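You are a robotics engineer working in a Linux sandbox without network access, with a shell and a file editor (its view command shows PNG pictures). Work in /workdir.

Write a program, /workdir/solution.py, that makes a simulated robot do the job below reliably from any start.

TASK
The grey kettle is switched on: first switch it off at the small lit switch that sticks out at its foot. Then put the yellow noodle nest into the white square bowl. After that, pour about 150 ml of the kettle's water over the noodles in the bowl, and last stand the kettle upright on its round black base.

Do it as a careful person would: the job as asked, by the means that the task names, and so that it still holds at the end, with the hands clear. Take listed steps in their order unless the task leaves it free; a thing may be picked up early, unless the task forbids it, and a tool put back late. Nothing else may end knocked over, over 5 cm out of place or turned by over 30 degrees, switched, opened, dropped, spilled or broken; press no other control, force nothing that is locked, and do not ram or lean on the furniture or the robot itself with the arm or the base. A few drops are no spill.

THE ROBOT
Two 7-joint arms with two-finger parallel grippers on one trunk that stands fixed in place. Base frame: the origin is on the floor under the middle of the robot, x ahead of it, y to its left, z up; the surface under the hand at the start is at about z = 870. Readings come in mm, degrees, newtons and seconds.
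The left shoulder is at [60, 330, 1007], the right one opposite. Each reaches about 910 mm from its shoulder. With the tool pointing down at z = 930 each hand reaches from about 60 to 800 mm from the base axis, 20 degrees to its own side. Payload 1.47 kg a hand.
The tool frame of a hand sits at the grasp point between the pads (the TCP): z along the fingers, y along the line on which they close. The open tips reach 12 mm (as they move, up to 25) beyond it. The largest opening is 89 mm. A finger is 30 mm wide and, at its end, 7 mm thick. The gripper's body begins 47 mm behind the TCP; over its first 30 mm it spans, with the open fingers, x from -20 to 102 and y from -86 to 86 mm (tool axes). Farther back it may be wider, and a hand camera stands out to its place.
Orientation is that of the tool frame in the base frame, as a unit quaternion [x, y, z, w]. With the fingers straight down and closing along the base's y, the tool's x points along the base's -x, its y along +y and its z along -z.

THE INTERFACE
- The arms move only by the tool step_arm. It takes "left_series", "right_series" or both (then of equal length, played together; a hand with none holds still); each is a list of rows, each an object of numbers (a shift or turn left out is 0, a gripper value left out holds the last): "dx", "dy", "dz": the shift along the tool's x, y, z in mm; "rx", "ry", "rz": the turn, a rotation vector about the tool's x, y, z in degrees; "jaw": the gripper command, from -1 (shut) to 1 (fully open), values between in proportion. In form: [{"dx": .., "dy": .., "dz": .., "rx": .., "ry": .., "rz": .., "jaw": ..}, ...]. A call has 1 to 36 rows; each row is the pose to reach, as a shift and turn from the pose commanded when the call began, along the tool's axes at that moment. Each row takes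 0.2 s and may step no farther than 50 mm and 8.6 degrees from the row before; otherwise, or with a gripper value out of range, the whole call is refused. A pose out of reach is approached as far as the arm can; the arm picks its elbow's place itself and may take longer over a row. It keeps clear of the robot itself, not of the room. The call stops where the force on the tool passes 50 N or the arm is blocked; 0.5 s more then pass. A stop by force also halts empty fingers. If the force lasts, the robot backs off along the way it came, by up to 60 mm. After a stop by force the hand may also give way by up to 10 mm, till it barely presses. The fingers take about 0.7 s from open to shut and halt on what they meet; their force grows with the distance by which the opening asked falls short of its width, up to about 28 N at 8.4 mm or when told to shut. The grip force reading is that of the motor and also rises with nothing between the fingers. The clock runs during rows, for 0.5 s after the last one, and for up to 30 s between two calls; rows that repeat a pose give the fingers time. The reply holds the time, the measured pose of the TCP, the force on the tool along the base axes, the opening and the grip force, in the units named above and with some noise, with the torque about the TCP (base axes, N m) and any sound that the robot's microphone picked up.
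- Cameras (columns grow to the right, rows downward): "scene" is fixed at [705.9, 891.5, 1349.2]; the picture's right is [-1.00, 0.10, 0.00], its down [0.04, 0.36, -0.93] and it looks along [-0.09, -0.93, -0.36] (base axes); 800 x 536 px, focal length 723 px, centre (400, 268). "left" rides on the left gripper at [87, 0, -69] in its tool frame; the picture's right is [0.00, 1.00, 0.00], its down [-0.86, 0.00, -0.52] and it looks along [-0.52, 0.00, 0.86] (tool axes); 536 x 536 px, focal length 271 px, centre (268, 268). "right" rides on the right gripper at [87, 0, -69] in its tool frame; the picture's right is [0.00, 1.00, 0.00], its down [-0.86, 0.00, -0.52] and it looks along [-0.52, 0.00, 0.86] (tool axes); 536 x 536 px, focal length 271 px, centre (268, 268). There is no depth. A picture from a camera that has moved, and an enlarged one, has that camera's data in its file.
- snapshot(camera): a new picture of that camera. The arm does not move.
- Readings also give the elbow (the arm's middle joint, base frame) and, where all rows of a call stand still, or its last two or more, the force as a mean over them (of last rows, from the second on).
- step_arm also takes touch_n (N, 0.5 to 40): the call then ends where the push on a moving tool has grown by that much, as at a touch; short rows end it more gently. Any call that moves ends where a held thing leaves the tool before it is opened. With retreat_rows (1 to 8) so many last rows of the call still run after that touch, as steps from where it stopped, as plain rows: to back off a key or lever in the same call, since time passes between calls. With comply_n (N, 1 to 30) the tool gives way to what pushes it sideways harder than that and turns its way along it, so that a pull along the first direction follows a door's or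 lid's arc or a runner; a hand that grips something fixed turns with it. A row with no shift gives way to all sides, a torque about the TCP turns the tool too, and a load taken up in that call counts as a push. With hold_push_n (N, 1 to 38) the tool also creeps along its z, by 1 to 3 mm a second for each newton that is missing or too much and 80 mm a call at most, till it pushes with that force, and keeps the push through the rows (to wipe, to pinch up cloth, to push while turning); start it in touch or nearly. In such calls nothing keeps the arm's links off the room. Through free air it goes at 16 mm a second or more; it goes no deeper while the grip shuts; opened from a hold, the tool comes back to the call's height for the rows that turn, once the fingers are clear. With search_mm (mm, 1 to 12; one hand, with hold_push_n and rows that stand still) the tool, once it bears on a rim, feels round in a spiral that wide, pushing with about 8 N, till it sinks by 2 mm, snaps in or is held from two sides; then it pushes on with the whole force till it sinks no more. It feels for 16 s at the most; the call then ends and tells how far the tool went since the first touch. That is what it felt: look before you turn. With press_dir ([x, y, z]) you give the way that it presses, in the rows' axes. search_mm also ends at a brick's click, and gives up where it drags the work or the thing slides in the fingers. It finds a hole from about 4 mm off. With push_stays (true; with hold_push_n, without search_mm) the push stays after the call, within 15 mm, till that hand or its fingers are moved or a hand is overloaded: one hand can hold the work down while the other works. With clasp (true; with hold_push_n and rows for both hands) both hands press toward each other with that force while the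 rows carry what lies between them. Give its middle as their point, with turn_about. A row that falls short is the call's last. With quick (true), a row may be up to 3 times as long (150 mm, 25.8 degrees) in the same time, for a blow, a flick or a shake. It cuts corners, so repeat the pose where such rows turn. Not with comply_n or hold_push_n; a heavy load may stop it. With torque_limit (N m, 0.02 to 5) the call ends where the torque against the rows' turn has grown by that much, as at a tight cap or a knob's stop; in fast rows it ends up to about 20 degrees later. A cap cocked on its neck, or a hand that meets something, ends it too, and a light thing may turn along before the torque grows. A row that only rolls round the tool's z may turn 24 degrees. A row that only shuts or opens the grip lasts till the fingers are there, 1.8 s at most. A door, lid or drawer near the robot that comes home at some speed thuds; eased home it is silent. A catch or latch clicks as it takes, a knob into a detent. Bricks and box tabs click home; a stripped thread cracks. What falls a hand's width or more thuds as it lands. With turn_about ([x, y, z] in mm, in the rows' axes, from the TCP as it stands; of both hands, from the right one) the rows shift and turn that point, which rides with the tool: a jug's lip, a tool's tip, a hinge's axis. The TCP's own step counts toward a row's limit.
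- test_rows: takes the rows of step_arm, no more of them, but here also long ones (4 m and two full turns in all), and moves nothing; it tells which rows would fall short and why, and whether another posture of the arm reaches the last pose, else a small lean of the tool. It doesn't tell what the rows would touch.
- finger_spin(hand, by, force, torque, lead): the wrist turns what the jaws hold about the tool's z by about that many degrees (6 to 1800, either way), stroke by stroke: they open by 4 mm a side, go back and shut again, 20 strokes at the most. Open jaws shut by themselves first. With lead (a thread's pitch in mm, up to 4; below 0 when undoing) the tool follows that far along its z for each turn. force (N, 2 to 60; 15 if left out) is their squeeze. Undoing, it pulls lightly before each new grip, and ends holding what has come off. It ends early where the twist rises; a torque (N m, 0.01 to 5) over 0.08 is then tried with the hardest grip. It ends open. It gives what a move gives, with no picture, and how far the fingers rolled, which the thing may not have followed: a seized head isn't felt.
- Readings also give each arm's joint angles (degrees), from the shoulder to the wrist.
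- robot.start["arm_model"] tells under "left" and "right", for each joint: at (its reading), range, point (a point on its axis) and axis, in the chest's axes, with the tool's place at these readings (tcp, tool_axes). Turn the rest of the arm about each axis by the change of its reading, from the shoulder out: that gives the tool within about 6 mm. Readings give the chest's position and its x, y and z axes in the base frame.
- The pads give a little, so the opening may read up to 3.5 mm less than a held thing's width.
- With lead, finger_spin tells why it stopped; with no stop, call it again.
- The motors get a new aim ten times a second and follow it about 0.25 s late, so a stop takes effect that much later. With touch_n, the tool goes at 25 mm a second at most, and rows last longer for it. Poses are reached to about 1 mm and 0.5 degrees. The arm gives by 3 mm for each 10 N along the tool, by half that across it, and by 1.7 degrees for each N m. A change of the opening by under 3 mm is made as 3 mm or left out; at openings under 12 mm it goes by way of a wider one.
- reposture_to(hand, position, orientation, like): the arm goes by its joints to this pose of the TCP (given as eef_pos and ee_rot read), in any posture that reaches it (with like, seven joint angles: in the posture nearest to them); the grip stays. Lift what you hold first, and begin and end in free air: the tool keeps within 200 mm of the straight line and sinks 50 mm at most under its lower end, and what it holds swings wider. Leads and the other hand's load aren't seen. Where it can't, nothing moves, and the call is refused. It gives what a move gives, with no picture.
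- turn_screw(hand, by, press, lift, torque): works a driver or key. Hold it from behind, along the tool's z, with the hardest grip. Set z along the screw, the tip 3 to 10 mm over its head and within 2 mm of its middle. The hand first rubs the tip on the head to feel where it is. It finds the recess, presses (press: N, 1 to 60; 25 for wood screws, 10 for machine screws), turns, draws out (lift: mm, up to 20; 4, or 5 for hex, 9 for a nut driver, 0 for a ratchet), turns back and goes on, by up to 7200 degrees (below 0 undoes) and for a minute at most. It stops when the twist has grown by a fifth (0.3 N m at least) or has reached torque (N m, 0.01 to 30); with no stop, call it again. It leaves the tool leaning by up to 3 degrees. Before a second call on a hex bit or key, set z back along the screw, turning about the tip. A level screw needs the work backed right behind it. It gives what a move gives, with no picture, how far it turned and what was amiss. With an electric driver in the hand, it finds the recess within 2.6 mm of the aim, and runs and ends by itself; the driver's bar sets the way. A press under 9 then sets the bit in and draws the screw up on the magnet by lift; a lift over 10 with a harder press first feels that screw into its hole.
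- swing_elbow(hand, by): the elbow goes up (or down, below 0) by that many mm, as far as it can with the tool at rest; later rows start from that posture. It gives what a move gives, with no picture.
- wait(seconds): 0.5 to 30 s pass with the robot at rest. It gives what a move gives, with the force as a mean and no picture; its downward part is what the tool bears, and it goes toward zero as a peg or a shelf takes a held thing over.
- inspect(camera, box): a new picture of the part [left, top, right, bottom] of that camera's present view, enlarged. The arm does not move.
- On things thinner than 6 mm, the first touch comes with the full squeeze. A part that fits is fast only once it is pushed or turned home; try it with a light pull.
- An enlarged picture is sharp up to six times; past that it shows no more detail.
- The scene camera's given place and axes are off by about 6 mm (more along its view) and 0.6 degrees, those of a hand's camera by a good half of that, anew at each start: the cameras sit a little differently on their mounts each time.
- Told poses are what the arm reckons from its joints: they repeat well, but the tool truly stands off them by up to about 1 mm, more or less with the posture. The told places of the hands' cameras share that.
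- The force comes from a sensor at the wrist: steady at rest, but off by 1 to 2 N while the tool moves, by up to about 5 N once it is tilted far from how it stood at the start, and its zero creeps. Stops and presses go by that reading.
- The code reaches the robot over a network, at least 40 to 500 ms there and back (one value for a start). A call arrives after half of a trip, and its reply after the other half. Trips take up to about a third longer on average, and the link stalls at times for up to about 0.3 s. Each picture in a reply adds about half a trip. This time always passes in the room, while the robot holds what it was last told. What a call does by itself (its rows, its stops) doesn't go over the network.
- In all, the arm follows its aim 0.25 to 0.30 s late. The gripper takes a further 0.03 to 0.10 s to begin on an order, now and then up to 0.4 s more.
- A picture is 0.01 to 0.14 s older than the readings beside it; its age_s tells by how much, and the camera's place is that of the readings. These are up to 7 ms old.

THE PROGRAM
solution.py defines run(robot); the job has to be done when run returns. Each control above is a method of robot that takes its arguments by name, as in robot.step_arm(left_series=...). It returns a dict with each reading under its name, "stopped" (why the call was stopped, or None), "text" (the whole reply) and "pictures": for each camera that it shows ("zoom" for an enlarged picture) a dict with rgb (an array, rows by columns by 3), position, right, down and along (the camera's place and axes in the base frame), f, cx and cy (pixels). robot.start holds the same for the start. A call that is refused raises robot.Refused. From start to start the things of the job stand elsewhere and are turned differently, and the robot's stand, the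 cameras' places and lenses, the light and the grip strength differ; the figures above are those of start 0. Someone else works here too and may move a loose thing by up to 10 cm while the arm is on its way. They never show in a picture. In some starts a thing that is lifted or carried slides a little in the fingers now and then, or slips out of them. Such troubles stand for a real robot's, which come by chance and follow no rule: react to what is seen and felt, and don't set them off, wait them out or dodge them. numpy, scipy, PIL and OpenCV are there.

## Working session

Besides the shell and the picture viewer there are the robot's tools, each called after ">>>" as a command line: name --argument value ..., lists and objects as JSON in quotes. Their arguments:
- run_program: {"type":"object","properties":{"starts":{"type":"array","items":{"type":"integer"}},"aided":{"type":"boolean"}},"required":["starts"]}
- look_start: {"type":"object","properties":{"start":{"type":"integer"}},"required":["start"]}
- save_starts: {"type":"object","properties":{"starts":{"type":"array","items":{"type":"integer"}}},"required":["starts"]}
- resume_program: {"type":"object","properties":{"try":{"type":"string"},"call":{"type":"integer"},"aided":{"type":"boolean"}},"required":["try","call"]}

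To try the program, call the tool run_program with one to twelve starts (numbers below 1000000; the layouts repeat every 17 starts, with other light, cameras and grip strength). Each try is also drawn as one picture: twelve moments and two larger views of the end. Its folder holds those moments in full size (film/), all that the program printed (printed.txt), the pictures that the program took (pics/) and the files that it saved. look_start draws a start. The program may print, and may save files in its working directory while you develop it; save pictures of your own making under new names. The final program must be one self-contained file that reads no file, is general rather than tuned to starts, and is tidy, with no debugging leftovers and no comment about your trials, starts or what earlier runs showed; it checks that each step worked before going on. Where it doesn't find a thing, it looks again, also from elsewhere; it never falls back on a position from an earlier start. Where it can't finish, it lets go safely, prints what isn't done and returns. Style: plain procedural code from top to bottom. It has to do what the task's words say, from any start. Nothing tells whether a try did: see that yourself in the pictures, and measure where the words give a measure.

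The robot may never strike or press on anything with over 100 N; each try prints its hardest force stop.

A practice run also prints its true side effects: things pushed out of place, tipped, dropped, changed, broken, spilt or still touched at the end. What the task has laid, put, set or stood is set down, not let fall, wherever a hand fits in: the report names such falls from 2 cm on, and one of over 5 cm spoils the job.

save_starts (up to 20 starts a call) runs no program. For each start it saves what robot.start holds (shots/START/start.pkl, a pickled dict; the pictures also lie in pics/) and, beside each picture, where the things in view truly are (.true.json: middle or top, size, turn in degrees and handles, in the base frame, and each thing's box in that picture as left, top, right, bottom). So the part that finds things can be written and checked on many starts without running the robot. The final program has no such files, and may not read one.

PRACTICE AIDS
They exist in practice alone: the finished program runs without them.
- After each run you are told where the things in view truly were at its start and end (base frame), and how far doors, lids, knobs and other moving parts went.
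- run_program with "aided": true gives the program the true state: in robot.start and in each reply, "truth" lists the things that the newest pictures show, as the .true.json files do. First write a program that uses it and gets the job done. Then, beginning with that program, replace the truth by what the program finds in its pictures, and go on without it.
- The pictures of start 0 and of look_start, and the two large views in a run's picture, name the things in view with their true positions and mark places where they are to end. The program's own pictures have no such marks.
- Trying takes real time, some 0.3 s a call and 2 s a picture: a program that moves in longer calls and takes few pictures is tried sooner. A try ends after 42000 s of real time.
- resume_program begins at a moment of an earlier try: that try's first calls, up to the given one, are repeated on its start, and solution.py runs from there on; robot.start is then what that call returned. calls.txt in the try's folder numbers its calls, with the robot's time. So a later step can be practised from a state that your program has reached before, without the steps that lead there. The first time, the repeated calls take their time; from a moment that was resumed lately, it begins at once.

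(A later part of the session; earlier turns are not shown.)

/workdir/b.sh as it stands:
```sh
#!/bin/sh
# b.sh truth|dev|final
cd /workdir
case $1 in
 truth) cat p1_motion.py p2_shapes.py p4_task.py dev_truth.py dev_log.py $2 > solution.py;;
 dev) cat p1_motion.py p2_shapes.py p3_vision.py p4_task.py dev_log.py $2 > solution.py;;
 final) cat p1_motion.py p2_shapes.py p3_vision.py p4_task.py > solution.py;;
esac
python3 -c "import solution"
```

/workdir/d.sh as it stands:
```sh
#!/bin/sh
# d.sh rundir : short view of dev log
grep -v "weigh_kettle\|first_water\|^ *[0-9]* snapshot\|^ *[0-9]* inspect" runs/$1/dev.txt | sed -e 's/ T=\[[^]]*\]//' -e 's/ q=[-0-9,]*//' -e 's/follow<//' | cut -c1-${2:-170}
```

>>> run_program --starts '[135,136,137,138,139,140,141,142,143,144,145,146]' --aided true

```text
start 135: the program ran to its end; ended at 152 s after 87 calls; force stops 0; side effects: none; picture: runs/031_start135/film.png
truly, at the start (base frame, mm): kettle switch middle [764.0, -107.0, 899.0], turned to 14.0 degrees (shut 0.0, open 14.0); noodle nest middle [274.0, 333.0, 884.0], turned 156.0 degrees; square bowl middle [528.0, -36.0, 904.0], turned 155.0 degrees; kettle middle [860.0, -83.0, 984.0], turned -90.0 degrees; kitchen scale tare button middle [484.0, 105.0, 889.0], slid to -0.0 (shut 0.0, open 2.0); kitchen scale middle [570.0, 160.0, 879.0], turned -90.0 degrees; dish cloth middle [333.0, -294.0, 885.0], its own corners [[401.0, -181.0, 871.0], [404.0, -330.0, 874.0], [295.0, -387.0, 872.0], [184.0, -252.0, 866.0]], 40% lying open
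truly, at the end (base frame, mm): kettle switch middle [766.0, -113.0, 908.0], turned to 0.0 degrees (shut 0.0, open 14.0); noodle nest middle [526.0, -34.0, 889.0], turned 84.0 degrees; square bowl middle [528.0, -36.0, 904.0], turned 155.0 degrees; kettle middle [862.0, -87.0, 984.0], turned -89.0 degrees; measuring jug middle [350.0, 635.0, 942.0], turned -90.0 degrees; dish cloth middle [333.0, -294.0, 885.0], its own corners [[401.0, -181.0, 871.0], [404.0, -330.0, 874.0], [295.0, -387.0, 872.0], [184.0, -252.0, 866.0]], 40% lying open; tongs middle [575.0, 464.0, 885.0], turned -90.0 degrees; tumbler middle [330.0, 850.0, 916.0], turned -90.0 degrees; used plate middle [562.0, 780.0, 881.0], turned -90.0 degrees
truly, parts that move: kettle switch turns from 0 (shut) to 14 (open) degrees: 14 at the start, 0 to 14 on the way, 0 at the end; kitchen scale tare button slides from 0 (shut) to 2 (open) mm: -0 at the start, -0 to -0 on the way, -0 at the end; kettle lid turns from 0 (shut) to 82 (open) degrees: -0 at the start, -0 to -0 on the way, -0 at the end; water valve turns from 0 (shut) to 90 (open) degrees: 90 at the start, 90 to 90 on the way, 90 at the end
Done.
cpu 12.8

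start 136: the program ran to its end; ended at 176 s after 96 calls; force stops 0; side effects: none; picture: runs/031_start136/film.png
truly, at the start (base frame, mm): kettle switch middle [814.0, -107.0, 899.0], turned to 14.0 degrees (shut 0.0, open 14.0); noodle nest middle [443.0, 294.0, 884.0], turned 33.0 degrees; square bowl middle [602.0, -63.0, 904.0], turned 5.0 degrees; kettle middle [910.0, -83.0, 984.0], turned -90.0 degrees; kitchen scale tare button middle [534.0, 105.0, 889.0], slid to -0.0 (shut 0.0, open 2.0); dish cloth middle [383.0, -294.0, 885.0], its own corners [[451.0, -181.0, 871.0], [454.0, -330.0, 874.0], [345.0, -387.0, 872.0], [234.0, -252.0, 866.0]], 40% lying open; kitchen scale middle [620.0, 160.0, 879.0], turned -90.0 degrees
truly, at the end (base frame, mm): kettle switch middle [816.0, -107.0, 908.0], turned to 0.0 degrees (shut 0.0, open 14.0); noodle nest middle [599.0, -59.0, 889.0], turned -2.0 degrees; square bowl middle [602.0, -62.0, 904.0], turned 6.0 degrees; kettle middle [913.0, -84.0, 984.0], turned -91.0 degrees; dish cloth middle [383.0, -294.0, 885.0], its own corners [[451.0, -181.0, 871.0], [454.0, -330.0, 874.0], [345.0, -387.0, 872.0], [234.0, -252.0, 866.0]], 40% lying open; tongs middle [625.0, 464.0, 885.0], turned -90.0 degrees
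truly, parts that move: kettle switch turns from 0 (shut) to 14 (open) degrees: 14 at the start, 0 to 14 on the way, 0 at the end; kitchen scale tare button slides from 0 (shut) to 2 (open) mm: -0 at the start, -0 to -0 on the way, -0 at the end; kettle lid turns from 0 (shut) to 82 (open) degrees: -0 at the start, -0 to -0 on the way, -0 at the end; water valve turns from 0 (shut) to 90 (open) degrees: 90 at the start, 90 to 90 on the way, 90 at the end
Done.
cpu 14.9

start 137: the program ran to its end; ended at 166 s after 92 calls; force stops 0; side effects: none; picture: runs/031_start137/film.png
truly, at the start (base frame, mm): kettle switch middle [814.0, -107.0, 899.0], turned to 14.0 degrees (shut 0.0, open 14.0); noodle nest middle [334.0, 357.0, 884.0], turned -137.0 degrees; square bowl middle [613.0, -20.0, 904.0], turned 168.0 degrees; kettle middle [910.0, -83.0, 984.0], turned -90.0 degrees; dish cloth middle [383.0, -294.0, 885.0], its own corners [[451.0, -181.0, 871.0], [454.0, -330.0, 874.0], [345.0, -387.0, 872.0], [234.0, -252.0, 866.0]], 40% lying open; kitchen scale tare button middle [534.0, 105.0, 889.0], slid to -0.0 (shut 0.0, open 2.0)
truly, at the end (base frame, mm): kettle switch middle [814.0, -108.0, 908.0], turned to 0.0 degrees (shut 0.0, open 14.0); noodle nest middle [609.0, -19.0, 889.0], turned 159.0 degrees; square bowl middle [612.0, -20.0, 904.0], turned 168.0 degrees; kettle middle [911.0, -84.0, 984.0], turned -90.0 degrees; measuring jug middle [400.0, 635.0, 942.0], turned -90.0 degrees; dish cloth middle [383.0, -294.0, 885.0], its own corners [[451.0, -181.0, 871.0], [454.0, -330.0, 874.0], [345.0, -387.0, 872.0], [234.0, -252.0, 866.0]], 40% lying open; tongs middle [625.0, 464.0, 885.0], turned -90.0 degrees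; tumbler middle [380.0, 850.0, 916.0], turned -90.0 degrees
truly, parts that move: kettle switch turns from 0 (shut) to 14 (open) degrees: 14 at the start, 0 to 14 on the way, 0 at the end; kitchen scale tare button slides from 0 (shut) to 2 (open) mm: -0 at the start, -0 to -0 on the way, -0 at the end; kettle lid turns from 0 (shut) to 82 (open) degrees: -0 at the start, -0 to -0 on the way, -0 at the end; dial turns from 0 (shut) to 355 (open) degrees: 0 at the start, 0 to 0 on the way, 0 at the end; water valve turns from 0 (shut) to 90 (open) degrees: 90 at the start, 90 to 90 on the way, 90 at the end
Done.
cpu 12.6

start 138: the program ran to its end; ended at 216 s after 119 calls; force stops 0; side effects: none; picture: runs/031_start138/film.png
truly, at the start (base frame, mm): kettle switch middle [764.0, -57.0, 899.0], turned to 14.0 degrees (shut 0.0, open 14.0); noodle nest middle [344.0, 252.0, 884.0], turned -33.0 degrees; square bowl middle [606.0, -128.0, 904.0], turned 115.0 degrees; kettle middle [860.0, -34.0, 984.0], turned -90.0 degrees; kitchen scale tare button middle [484.0, 155.0, 889.0], slid to -0.0 (shut 0.0, open 2.0); kitchen scale middle [570.0, 210.0, 879.0], turned -90.0 degrees; dish cloth middle [332.0, -244.0, 885.0], its own corners [[401.0, -131.0, 871.0], [404.0, -280.0, 874.0], [295.0, -337.0, 872.0], [184.0, -202.0, 866.0]], 40% lying open
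truly, at the end (base frame, mm): kettle switch middle [764.0, -60.0, 908.0], turned to 0.0 degrees (shut 0.0, open 14.0); noodle nest middle [603.0, -131.0, 889.0], turned -54.0 degrees; square bowl middle [605.0, -131.0, 904.0], turned 112.0 degrees; kettle middle [860.0, -34.0, 984.0], turned -89.0 degrees; measuring jug middle [350.0, 685.0, 942.0], turned -90.0 degrees; tongs middle [575.0, 514.0, 885.0], turned -90.0 degrees; dish cloth middle [332.0, -244.0, 885.0], its own corners [[401.0, -131.0, 871.0], [404.0, -280.0, 874.0], [295.0, -337.0, 872.0], [184.0, -202.0, 866.0]], 40% lying open
truly, parts that move: kettle switch turns from 0 (shut) to 14 (open) degrees: 14 at the start, 0 to 14 on the way, 0 at the end; kitchen scale tare button slides from 0 (shut) to 2 (open) mm: -0 at the start, -0 to -0 on the way, -0 at the end; kettle lid turns from 0 (shut) to 82 (open) degrees: -0 at the start, -0 to -0 on the way, -0 at the end; water valve turns from 0 (shut) to 90 (open) degrees: 90 at the start, 90 to 90 on the way, 90 at the end
Done.
cpu 20.3

start 139: the program ran to its end; ended at 210 s after 94 calls; force stops 0; side effects: none; picture: runs/031_start139/film.png
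truly, at the start (base frame, mm): kettle switch middle [764.0, -157.0, 899.0], turned to 14.0 degrees (shut 0.0, open 14.0); noodle nest middle [376.0, 50.0, 884.0], turned -86.0 degrees; square bowl middle [460.0, -82.0, 904.0], turned 170.0 degrees; kettle middle [860.0, -134.0, 984.0], turned -90.0 degrees; kitchen scale tare button middle [484.0, 55.0, 889.0], slid to -0.0 (shut 0.0, open 2.0); dish cloth middle [332.0, -344.0, 885.0], its own corners [[401.0, -231.0, 871.0], [404.0, -380.0, 874.0], [295.0, -437.0, 872.0], [184.0, -302.0, 866.0]], 40% lying open; kitchen scale middle [570.0, 110.0, 879.0], turned -90.0 degrees
truly, at the end (base frame, mm): kettle switch middle [764.0, -159.0, 908.0], turned to 0.0 degrees (shut 0.0, open 14.0); noodle nest middle [457.0, -82.0, 889.0], turned -100.0 degrees; square bowl middle [460.0, -82.0, 904.0], turned 170.0 degrees; kettle middle [861.0, -136.0, 984.0], turned -91.0 degrees; measuring jug middle [350.0, 585.0, 942.0], turned -90.0 degrees; dish cloth middle [332.0, -344.0, 885.0], its own corners [[401.0, -231.0, 871.0], [404.0, -380.0, 874.0], [295.0, -437.0, 872.0], [184.0, -302.0, 866.0]], 40% lying open; tongs middle [575.0, 414.0, 885.0], turned -90.0 degrees; tumbler middle [330.0, 800.0, 916.0], turned -90.0 degrees; used plate middle [562.0, 730.0, 881.0], turned -90.0 degrees
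truly, parts that move: kettle switch turns from 0 (shut) to 14 (open) degrees: 14 at the start, 0 to 14 on the way, 0 at the end; kitchen scale tare button slides from 0 (shut) to 2 (open) mm: -0 at the start, -0 to -0 on the way, -0 at the end; kettle lid turns from 0 (shut) to 82 (open) degrees: -0 at the start, -0 to -0 on the way, -0 at the end; water valve turns from 0 (shut) to 90 (open) degrees: 90 at the start, 90 to 90 on the way, 90 at the end
Done.
cpu 15.8

start 140: the program ran to its end; ended at 189 s after 94 calls; force stops 0; side effects: none; picture: runs/031_start140/film.png
truly, at the start (base frame, mm): kettle switch middle [764.0, -57.0, 899.0], turned to 14.0 degrees (shut 0.0, open 14.0); noodle nest middle [231.0, 19.0, 884.0], turned -68.0 degrees; square bowl middle [545.0, -51.0, 904.0], turned -158.0 degrees; kettle middle [860.0, -33.0, 984.0], turned -90.0 degrees; dish cloth middle [333.0, -244.0, 885.0], its own corners [[401.0, -131.0, 871.0], [404.0, -280.0, 874.0], [295.0, -337.0, 872.0], [184.0, -202.0, 866.0]], 40% lying open; kitchen scale tare button middle [484.0, 155.0, 889.0], slid to -0.0 (shut 0.0, open 2.0); kitchen scale middle [570.0, 210.0, 879.0], turned -90.0 degrees
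truly, at the end (base frame, mm): kettle switch middle [766.0, -58.0, 908.0], turned to 0.0 degrees (shut 0.0, open 14.0); noodle nest middle [541.0, -50.0, 889.0], turned -30.0 degrees; square bowl middle [545.0, -51.0, 904.0], turned -158.0 degrees; kettle middle [863.0, -35.0, 984.0], turned -91.0 degrees; measuring jug middle [350.0, 685.0, 942.0], turned -90.0 degrees; tongs middle [575.0, 514.0, 885.0], turned -90.0 degrees; dish cloth middle [333.0, -244.0, 885.0], its own corners [[401.0, -131.0, 871.0], [404.0, -280.0, 874.0], [295.0, -337.0, 872.0], [184.0, -202.0, 866.0]], 40% lying open
truly, parts that move: kettle switch turns from 0 (shut) to 14 (open) degrees: 14 at the start, 0 to 14 on the way, 0 at the end; kitchen scale tare button slides from 0 (shut) to 2 (open) mm: -0 at the start, -0 to -0 on the way, -0 at the end; kettle lid turns from 0 (shut) to 82 (open) degrees: -0 at the start, -0 to -0 on the way, -0 at the end; water valve turns from 0 (shut) to 90 (open) degrees: 90 at the start, 90 to 90 on the way, 90 at the end
Done.
cpu 13.7

start 141: the program ran to its end; ended at 183 s after 111 calls; force stops 0; side effects: none; picture: runs/031_start141/film.png
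truly, at the start (base frame, mm): kettle switch middle [764.0, -57.0, 899.0], turned to 14.0 degrees (shut 0.0, open 14.0); noodle nest middle [474.0, 370.0, 884.0], turned -163.0 degrees; square bowl middle [590.0, -140.0, 904.0], turned -139.0 degrees; kettle middle [860.0, -34.0, 984.0], turned -90.0 degrees; dish cloth middle [332.0, -244.0, 885.0], its own corners [[401.0, -131.0, 871.0], [404.0, -280.0, 874.0], [295.0, -337.0, 872.0], [184.0, -202.0, 866.0]], 40% lying open; kitchen scale tare button middle [484.0, 155.0, 889.0], slid to -0.0 (shut 0.0, open 2.0); kitchen scale middle [570.0, 210.0, 879.0], turned -90.0 degrees
truly, at the end (base frame, mm): kettle switch middle [765.0, -60.0, 908.0], turned to 0.0 degrees (shut 0.0, open 14.0); noodle nest middle [546.0, -88.0, 889.0], turned -174.0 degrees; square bowl middle [549.0, -87.0, 904.0], turned -140.0 degrees; kettle middle [861.0, -35.0, 984.0], turned -89.0 degrees; tongs middle [575.0, 514.0, 885.0], turned -90.0 degrees; dish cloth middle [332.0, -244.0, 885.0], its own corners [[401.0, -131.0, 871.0], [404.0, -280.0, 874.0], [295.0, -337.0, 872.0], [184.0, -202.0, 866.0]], 40% lying open
truly, parts that move: kettle switch turns from 0 (shut) to 14 (open) degrees: 14 at the start, 0 to 14 on the way, 0 at the end; kitchen scale tare button slides from 0 (shut) to 2 (open) mm: -0 at the start, -0 to -0 on the way, -0 at the end; kettle lid turns from 0 (shut) to 82 (open) degrees: -0 at the start, -0 to -0 on the way, -0 at the end; dial turns from 0 (shut) to 355 (open) degrees: 0 at the start, 0 to 0 on the way, 0 at the end; water valve turns from 0 (shut) to 90 (open) degrees: 90 at the start, 90 to 90 on the way, 90 at the end
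Done.
cpu 14.7

start 142: the program ran to its end; ended at 175 s after 90 calls; force stops 0; side effects: none; picture: runs/031_start142/film.png
truly, at the start (base frame, mm): kettle switch middle [764.0, -157.0, 899.0], turned to 14.0 degrees (shut 0.0, open 14.0); noodle nest middle [232.0, 173.0, 884.0], turned -15.0 degrees; square bowl middle [585.0, -93.0, 904.0], turned -12.0 degrees; kettle middle [860.0, -134.0, 984.0], turned -90.0 degrees; dish cloth middle [332.0, -344.0, 885.0], its own corners [[401.0, -231.0, 871.0], [404.0, -380.0, 874.0], [295.0, -437.0, 872.0], [184.0, -302.0, 866.0]], 40% lying open; kitchen scale tare button middle [484.0, 55.0, 889.0], slid to -0.0 (shut 0.0, open 2.0)
truly, at the end (base frame, mm): kettle switch middle [764.0, -158.0, 908.0], turned to 0.0 degrees (shut 0.0, open 14.0); noodle nest middle [583.0, -91.0, 889.0], turned -30.0 degrees; square bowl middle [586.0, -94.0, 904.0], turned -12.0 degrees; kettle middle [861.0, -134.0, 984.0], turned -90.0 degrees; measuring jug middle [350.0, 585.0, 942.0], turned -90.0 degrees; dish cloth middle [332.0, -344.0, 885.0], its own corners [[401.0, -231.0, 871.0], [404.0, -380.0, 874.0], [295.0, -437.0, 872.0], [184.0, -302.0, 866.0]], 40% lying open; tongs middle [575.0, 414.0, 885.0], turned -90.0 degrees; tumbler middle [330.0, 800.0, 916.0], turned -90.0 degrees; used plate middle [562.0, 730.0, 881.0], turned -90.0 degrees
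truly, parts that move: kettle switch turns from 0 (shut) to 14 (open) degrees: 14 at the start, 0 to 14 on the way, 0 at the end; kitchen scale tare button slides from 0 (shut) to 2 (open) mm: -0 at the start, -0 to -0 on the way, -0 at the end; kettle lid turns from 0 (shut) to 82 (open) degrees: -0 at the start, -0 to -0 on the way, -0 at the end; dial turns from 0 (shut) to 355 (open) degrees: 0 at the start, 0 to 0 on the way, 0 at the end; water valve turns from 0 (shut) to 90 (open) degrees: 90 at the start, 90 to 90 on the way, 90 at the end
Done.
cpu 14.2

start 143: the program ran to its end; ended at 176 s after 88 calls; force stops 0; side effects: none; picture: runs/031_start143/film.png
truly, at the start (base frame, mm): kettle switch middle [764.0, -107.0, 899.0], turned to 14.0 degrees (shut 0.0, open 14.0); noodle nest middle [385.0, 218.0, 884.0], turned 113.0 degrees; square bowl middle [555.0, -163.0, 904.0], turned -116.0 degrees; kettle middle [860.0, -84.0, 984.0], turned -90.0 degrees; dish cloth middle [332.0, -294.0, 885.0], its own corners [[401.0, -181.0, 871.0], [404.0, -330.0, 874.0], [295.0, -387.0, 872.0], [184.0, -252.0, 866.0]], 40% lying open; kitchen scale tare button middle [484.0, 105.0, 889.0], slid to -0.0 (shut 0.0, open 2.0); kitchen scale middle [570.0, 160.0, 879.0], turned -90.0 degrees
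truly, at the end (base frame, mm): kettle switch middle [763.0, -107.0, 908.0], turned to 0.0 degrees (shut 0.0, open 14.0); noodle nest middle [554.0, -160.0, 889.0], turned 63.0 degrees; square bowl middle [555.0, -163.0, 904.0], turned -116.0 degrees; kettle middle [860.0, -84.0, 984.0], turned -90.0 degrees; measuring jug middle [350.0, 635.0, 942.0], turned -90.0 degrees; dish cloth middle [332.0, -294.0, 885.0], its own corners [[401.0, -181.0, 871.0], [404.0, -330.0, 874.0], [295.0, -387.0, 872.0], [184.0, -252.0, 866.0]], 40% lying open; tongs middle [575.0, 464.0, 885.0], turned -90.0 degrees; used plate middle [562.0, 780.0, 881.0], turned -90.0 degrees
truly, parts that move: kettle switch turns from 0 (shut) to 14 (open) degrees: 14 at the start, 0 to 14 on the way, 0 at the end; kitchen scale tare button slides from 0 (shut) to 2 (open) mm: -0 at the start, -0 to -0 on the way, -0 at the end; kettle lid turns from 0 (shut) to 82 (open) degrees: -0 at the start, -0 to -0 on the way, -0 at the end; water valve turns from 0 (shut) to 90 (open) degrees: 90 at the start, 90 to 90 on the way, 90 at the end
Done.
cpu 14.8

start 144: the program ran to its end; ended at 206 s after 97 calls; force stops 0; side effects: none; picture: runs/031_start144/film.png
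truly, at the start (base frame, mm): kettle switch middle [764.0, -7.0, 899.0], turned to 14.0 degrees (shut 0.0, open 14.0); noodle nest middle [331.0, 110.0, 884.0], turned 107.0 degrees; square bowl middle [510.0, -173.0, 904.0], turned -132.0 degrees; kettle middle [860.0, 16.0, 984.0], turned -90.0 degrees; dish cloth middle [332.0, -194.0, 885.0], its own corners [[401.0, -81.0, 871.0], [404.0, -230.0, 874.0], [295.0, -287.0, 872.0], [184.0, -152.0, 866.0]], 40% lying open; kitchen scale tare button middle [484.0, 205.0, 889.0], slid to -0.0 (shut 0.0, open 2.0)
truly, at the end (base frame, mm): kettle switch middle [766.0, -10.0, 908.0], turned to 0.0 degrees (shut 0.0, open 14.0); noodle nest middle [505.0, -175.0, 889.0], turned 52.0 degrees; square bowl middle [510.0, -173.0, 904.0], turned -132.0 degrees; kettle middle [862.0, 15.0, 984.0], turned -90.0 degrees; measuring jug middle [350.0, 735.0, 942.0], turned -90.0 degrees; tongs middle [575.0, 564.0, 885.0], turned -90.0 degrees; dish cloth middle [332.0, -194.0, 885.0], its own corners [[401.0, -81.0, 871.0], [404.0, -230.0, 874.0], [295.0, -287.0, 872.0], [184.0, -152.0, 866.0]], 40% lying open; kitchen scale tare button middle [484.0, 205.0, 889.0], slid to -0.0 (shut 0.0, open 2.0)
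truly, parts that move: kettle switch turns from 0 (shut) to 14 (open) degrees: 14 at the start, 0 to 14 on the way, 0 at the end; kitchen scale tare button slides from 0 (shut) to 2 (open) mm: -0 at the start, -0 to -0 on the way, -0 at the end; kettle lid turns from 0 (shut) to 82 (open) degrees: -0 at the start, -0 to -0 on the way, -0 at the end; water valve turns from 0 (shut) to 90 (open) degrees: 90 at the start, 90 to 90 on the way, 90 at the end
Done.
cpu 18.3

start 145: the program ran to its end; ended at 192 s after 98 calls; force stops 0; side effects: none; picture: runs/031_start145/film.png
truly, at the start (base frame, mm): kettle switch middle [764.0, -7.0, 899.0], turned to 14.0 degrees (shut 0.0, open 14.0); noodle nest middle [272.0, 41.0, 884.0], turned 121.0 degrees; square bowl middle [521.0, -77.0, 904.0], turned 159.0 degrees; kettle middle [860.0, 17.0, 984.0], turned -90.0 degrees; kitchen scale tare button middle [484.0, 205.0, 889.0], slid to -0.0 (shut 0.0, open 2.0); dish cloth middle [333.0, -194.0, 885.0], its own corners [[401.0, -81.0, 871.0], [404.0, -230.0, 874.0], [295.0, -287.0, 872.0], [184.0, -152.0, 866.0]], 40% lying open; kitchen scale middle [570.0, 260.0, 879.0], turned -90.0 degrees
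truly, at the end (base frame, mm): kettle switch middle [764.0, -7.0, 908.0], turned to 0.0 degrees (shut 0.0, open 14.0); noodle nest middle [522.0, -75.0, 889.0], turned 108.0 degrees; square bowl middle [521.0, -77.0, 904.0], turned 159.0 degrees; kettle middle [861.0, 16.0, 984.0], turned -91.0 degrees; measuring jug middle [350.0, 735.0, 942.0], turned -90.0 degrees; tongs middle [575.0, 564.0, 885.0], turned -90.0 degrees; dish cloth middle [333.0, -194.0, 885.0], its own corners [[401.0, -81.0, 871.0], [404.0, -230.0, 874.0], [295.0, -287.0, 872.0], [184.0, -152.0, 866.0]], 40% lying open; kitchen scale tare button middle [484.0, 205.0, 889.0], slid to -0.0 (shut 0.0, open 2.0)
truly, parts that move: kettle switch turns from 0 (shut) to 14 (open) degrees: 14 at the start, 0 to 14 on the way, 0 at the end; kitchen scale tare button slides from 0 (shut) to 2 (open) mm: -0 at the start, -0 to -0 on the way, -0 at the end; kettle lid turns from 0 (shut) to 82 (open) degrees: -0 at the start, -0 to -0 on the way, -0 at the end; water valve turns from 0 (shut) to 90 (open) degrees: 90 at the start, 90 to 90 on the way, 90 at the end
Done.
cpu 16.1

start 146: the program ran to its end; ended at 202 s after 110 calls; force stops 0; side effects: none; picture: runs/031_start146/film.png
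truly, at the start (base frame, mm): kettle switch middle [764.0, -57.0, 899.0], turned to 14.0 degrees (shut 0.0, open 14.0); noodle nest middle [348.0, 64.0, 884.0], turned 147.0 degrees; square bowl middle [644.0, -59.0, 904.0], turned -62.0 degrees; kettle middle [860.0, -34.0, 984.0], turned -90.0 degrees; kitchen scale tare button middle [484.0, 155.0, 889.0], slid to -0.0 (shut 0.0, open 2.0); dish cloth middle [332.0, -244.0, 885.0], its own corners [[401.0, -131.0, 871.0], [404.0, -280.0, 874.0], [295.0, -337.0, 872.0], [184.0, -202.0, 866.0]], 40% lying open; kitchen scale middle [570.0, 210.0, 879.0], turned -90.0 degrees
truly, at the end (base frame, mm): kettle switch middle [764.0, -58.0, 908.0], turned to 0.0 degrees (shut 0.0, open 14.0); noodle nest middle [639.0, -64.0, 889.0], turned 76.0 degrees; square bowl middle [643.0, -63.0, 904.0], turned -63.0 degrees; kettle middle [860.0, -33.0, 984.0], turned -90.0 degrees; dish cloth middle [332.0, -244.0, 885.0], its own corners [[401.0, -131.0, 871.0], [404.0, -280.0, 874.0], [295.0, -337.0, 872.0], [184.0, -202.0, 866.0]], 40% lying open
truly, parts that move: kettle switch turns from 0 (shut) to 14 (open) degrees: 14 at the start, 0 to 14 on the way, 0 at the end; kitchen scale tare button slides from 0 (shut) to 2 (open) mm: -0 at the start, -0 to -0 on the way, -0 at the end; kettle lid turns from 0 (shut) to 82 (open) degrees: -0 at the start, -0 to -0 on the way, -0 at the end; water valve turns from 0 (shut) to 90 (open) degrees: 90 at the start, 90 to 90 on the way, 90 at the end
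Done.
cpu 15.3
```

```bash
cd /workdir && ./b.sh final; cmp solution.py bak/final_v1.py && echo same; python3 summ3.py 031 | cut -c1-170; ./d.sh 031_start141 130 | grep -v "SPOT kettle" | sed -n 3,52p
```

```text
same
start135 t 151.8 n 87 click 22.8 grips 1 lifts 1 griperr 7 [5. 2. 5. 1. 1. 2.] spoterr 6 0 [-3.  2.  4.] Done. | 
start136 t 176.2 n 96 click 26.8 grips 1 lifts 1 griperr 9 [2. 4. 2. 0. 1. 4.] spoterr 4 0 [-7. -2. -2.] Done. | 
start137 t 165.5 n 92 click 23.3 grips 1 lifts 1 griperr 8 [2. 4. 2. 0. 1. 1.] spoterr 6 0 [-5. -2. -0.] Done. | 
start138 t 215.5 n 119 click 44.1 grips 1 lifts 1 griperr 7 [1. 3. 2. 1. 1. 1.] spoterr 6 bowl@22.7 bowl@62.5 0 [-1.  3.  4.] Done. | 
start139 t 209.3 n 94 click 43.0 grips 1 lifts 1 griperr 7 [4. 7. 2. 1. 0. 1.] spoterr 6 0 [-6.  5.  4.] Done. | 
start140 t 188.7 n 94 click 28.1 grips 1 lifts 1 griperr 7 [2. 4. 3. 0. 0. 0.] spoterr 5 0 [-2.  4.  6.] Done. | 
start141 t 183.0 n 111 click 43.0 grips 1 lifts 1 griperr 9 [2. 4. 3. 0. 1. 1.] spoterr 6 bowl@15.0 0 [-3. -1. -1.] Done. | 
start142 t 175.2 n 90 click 25.5 grips 1 lifts 1 griperr 7 [4. 2. 3. 1. 1. 1.] spoterr 6 0 [-6.  3.  8.] Done. | 
start143 t 176.1 n 88 click 24.1 grips 1 lifts 1 griperr 7 [3. 1. 2. 1. 1. 1.] spoterr 5 0 [-3.  4.  5.] Done. | 
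start144 t 206.0 n 97 click 41.7 grips 1 lifts 1 griperr 8 [5. 4. 3. 0. 1. 2.] spoterr 12 0 [-6. -1. -2.] Done. | 
start145 t 192.2 n 98 click 36.6 grips 1 lifts 1 griperr 8 [4. 2. 3. 0. 0. 1.] spoterr 5 0 [-2. -3.  1.] Done. | 
start146 t 201.9 n 110 click 47.0 grips 1 lifts 1 griperr 7 [3. 1. 2. 1. 1. 2.] spoterr 3 bowl@24.8 bowl@67.5 0 [-6.  4.  5.] Done. | 
  1   8.3 [15] swing<travel<go_to_view r p=[ 607.4  -93.1 1130.1] F=[ 0.  -0.6  0.1] gap=88.7/0
      SPOT bowl True [ 591. -140.] err [1.1 0.2 0. ] 0.40/0.25 0.64/1.00* 0.51/0.41 0.45/0.50
  3  12.1 [19] swing<travel<hover r p=[ 561.5 -150.1 1109.9] F=[ 0.2  0.  -0.1] gap=88.7/0
  4  13.5 [20] move<travel r p=[ 591.  -139.7 1033.7] F=[0.2 0.  0. ] gap=66.0/0
      SPOT bowl True [ 591. -141.] err [ 0.9 -0.8 -0.1] 1.00/0.91*
  6  15.0 [22] move<enter_bowl r p=[ 590.7 -140.8  981.8] F=[ 0.   0.3 -0.2] gap=66.0/0
      ~ square bowl [549. -88. 904.   0.   0.] -140.0
      SPOT bowl True [549. -89.] err [ 0.  -2.3  0.8] 0.00/0.00 0.84/0.93* 0.85/0.46 0.56/0.00
  8  17.5 [26] move<hover r p=[ 548.3  -89.7 1034.2] F=[ 0.   0.  -0.1] gap=66.0/0
      SPOT bowl True [550. -89.] err [ 0.8 -1.9  0.4] 1.00/0.90*
 10  19.0 [27] move<enter_bowl r p=[550.4 -88.9 980.5] F=[0.1 0.1 0. ] gap=66.0/0
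      SPOT bowl True [549. -88.] err [-0.1 -1.1  0.4] 0.80/0.97*
 12  20.1 [29] move<enter_bowl r p=[548.7 -88.4 968.7] F=[ 0.2  0.3 -0.1] gap=66.0/0
 13  23.3 [31] feel<enter_bowl r p=[549.4 -87.9 905.5] F=[ 0.2  0.  -0.1] gap=66.0/0
 14  25.7 [32] move<rise_clear r p=[ 549.5  -87.5 1033.6] F=[ 0.3 -0.1 -0.5] gap=66.0/0
      SPOT bowl True [550. -89.] err [ 0.6 -2.1  0.4] 1.00/0.91*
 16  27.3 [36] move<travel r p=[ 524.7 -100.4 1110.7] F=[ 0.3  0.  -0.5] gap=66.0/0
 17  29.4 [37] swing<travel<hover r p=[ 642.7 -123.2 1110.8] F=[ 0.1 -0.1 -0.2] gap=66.0/0
 18  30.8 [38] move<travel r p=[ 682.7 -107.5 1023.7] F=[ 0.1  0.  -0.3] gap=42.2/0
      SPOT bowl False [550. -89.] err [ 0.6 -2.1  0.4] 0.00/0.00* 0.60/0.33 0.70/0.27 0.53/0.38
 20  32.9 [41] move<flip_switch r p=[707.2 -90.4 955.8] F=[ 0.1 -0.4 -0.2] gap=42.2/0
      SPOT bowl False [550. -89.] err [ 0.6 -2.1  0.4] 0.00/0.00* 0.46/0.19 0.35/0.21 0.57/0.13
 22  37.1 [44] flip_switch<switch_off r p=[753.9 -63.5 906. ] F=[ 0.  -0.4 -0.3] gap=42.2/0
 23  38.9 [47] set_gap<flip_switch r p=[753.7 -63.2 906.3] F=[-0.4  0.5  0.1] gap=25.8/28
 24  41.4 [50] flip_switch<switch_off r p=[755.  -62.5 915.4] F=[ 0.2 -0.7 -0.3] gap=25.8/28
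      ~ kettle switch [764.  -58.  904.    6.5   0. ] 
 25  43.0 [51] set_gap<flip_switch r p=[755.2 -62.8 915.6] F=[ 0.1 -0.4 -0.3] gap=42.5/0 heard: click
      ~ kettle switch [764. -58. 908.   0.   0.] 
 26  45.6 [54] move<flip_switch r p=[ 681.1 -106.2 1023.8] F=[ 0.1 -0.4 -0.3] gap=42.5/0
      SPOT bowl False [550. -89.] err [ 0.6 -2.1  0.4] 0.00/0.00* 0.70/0.29 0.54/0.42 0.66/0.28
 28  47.9 [56] move<park r p=[ 641.1 -120.7 1110.2] F=[ 0.3  0.  -0.4] gap=42.5/0
 29  50.1 [58] swing<park<reach_nest r p=[ 339.4 -520.4 1170.4] F=[ 0.5 -0.1 -0.3] gap=42.5/0
 30  53.8 [61] swing<travel<hover l p=[ 469.9  366.9 1109.9] F=[ 0.  -0.2  0.1] gap=88.7/0
 31  55.2 [61] move<travel l p=[ 472.6  366.  1010.3] F=[-0.1 -0.1  0.4] gap=81.9/0
      SPOT nest True [476. 369.] err [ 2.4 -1.3  0. ] 1.00/1.00*
 33  56.2 [63] move<hover l p=[ 477.   368.5 1009.9] F=[ 0.  -0.1  0.1] gap=81.9/0
      SPOT nest True [476. 369.] err [ 2.4 -1.3  0. ] 1.00/1.00*
 35  57.5 [66] move<reach_nest l p=[476.  369.2 939.5] F=[ 0.1 -0.2  0.1] gap=81.9/0
      SPOT nest True [477. 368.] err [ 2.9 -1.7  0. ] 1.00/1.00*
 37  58.7 [68] move<grip_nest l p=[476.8 367.9 928.4] F=[ 0.2 -0.1  0.2] gap=81.9/0
 38  60.6 [69] feel<grip_nest l p=[476.6 368.2 897.3] F=[0.1 0.  0.3] gap=81.9/0
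 39  62.4 [71] set_gap<<genexpr> l p=[476.6 368.3 897.8] F=[ 0.  -0.1  0.6] gap=61.2/6
 40  64.9 [73] move<rise_clear l p=[ 476.6  368.6 1034.2] F=[ 0.1  0.  -0.4] gap=61.2/6
      ~ noodle nest [ 474.  369. 1020.    0.    0.] -163.0
 41  70.8 [79] move<hover l p=[ 550.3  -88.7 1035. ] F=[-0.1  0.  -0.4] gap=61.2/6
      ~ noodle nest [ 548.  -88. 1021.    0.    1.] -173.0
      SPOT bowl True [547. -90.] err [-1.7 -2.8  0. ] 0.71/0.95*
 43  72.3 [81] move<enter_bowl l p=[546.6 -89.8 981.1] F=[-0.1  0.  -0.3] gap=61.2/6
      ~ noodle nest [545. -89. 967.   0.   1.] -173.0
      SPOT bowl True [548. -90.] err [-1.5 -2.7  0.2] 0.57/0.93*
```

```bash
cd /workdir && cmp solution.py bak/final_v1.py && echo same && wc solution.py && cat chk.py | head -60
```

```text
same
 1420  7461 61607 solution.py
# chk.py RUN : timeline of an unaided run from its pictures
import sys,glob,json,os,numpy as np,cv2
rows=[]
for d in sorted(glob.glob(f'runs/{sys.argv[1]}_*')):
    calls=[l.split() for l in open(d+'/calls.txt') if l[0].isdigit()]
    shots=[(int(c[0]),float(c[1])) for c in calls if c[3] in('snapshot','inspect')]
    fs=[f for f in sorted(glob.glob(d+'/pics/*.json')) if not os.path.basename(f).startswith('000')]
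    out=[];sw=[];water=[]
    for (n,t),f in zip(shots,fs):
        j=json.load(open(f)); p=np.array(j['position']); cam=os.path.basename(f)[4:-5]
        r,dn,al=(np.array(j[k]) for k in('right','down','along'))
        z=.855*al-.518*dn; x=-.518*al-.855*dn; tcp=p-87*x+69*z
        if cam in('left','right'):
            if z[2]<-.85 and abs(tcp[2]-940)<8: out.append(f"{cam[0]}{n}@{t:.0f}({tcp[0]:.0f},{tcp[1]:.0f})")
            if cam=='right' and -.75<z[2]<-.6 and abs(tcp[2]-1024)<10 and t<100 and z[1]>.2: sw.append((t,f,j,tcp,z))
        if cam=='zoom': water.append((t,f,j))
    print(d[5:],'switch views',[s[0] for s in sw],'low over nest',' '.join(out))
    ims=[]
    for t,f,j,tcp,z in (sw[0],sw[-1]):
        q=tcp+z*135-[0,0,40]-np.array(j['position']); u=268+j['f']*np.array([q@j['right'],q@j['down']])/(q@j['along'])
        im=cv2.resize(cv2.getRectSubPix(cv2.imread(f[:-5]+'.png'),(130,130),tuple(map(float,u))),(160,160))
        cv2.putText(im,f"{d.split('start')[1]} {t:.0f}s",(2,14),0,.5,(0,255,255),1,cv2.LINE_AA); ims.append(im)
    t,f,j=water[-5] if len(sys.argv)<3 else water[int(sys.argv[2])]
    fmax=max(w[2]['f'] for w in water); t,f,j=[w for w in water if w[2]['f']>.8*fmax][-1]
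    im=cv2.resize(cv2.imread(f[:-5]+'.png'),(200,160),interpolation=cv2.INTER_AREA); cv2.putText(im,f"{t:.0f}s",(2,14),0,.5,(0,255,255),1,cv2.LINE_AA); ims.append(im)
    rows.append(np.hstack(ims))
while len(rows)%3: rows.append(rows[0]*0)
cv2.imwrite('pics/m.png',np.vstack([np.hstack(rows[k:k+3]) for k in range(0,len(rows),3)]))
```

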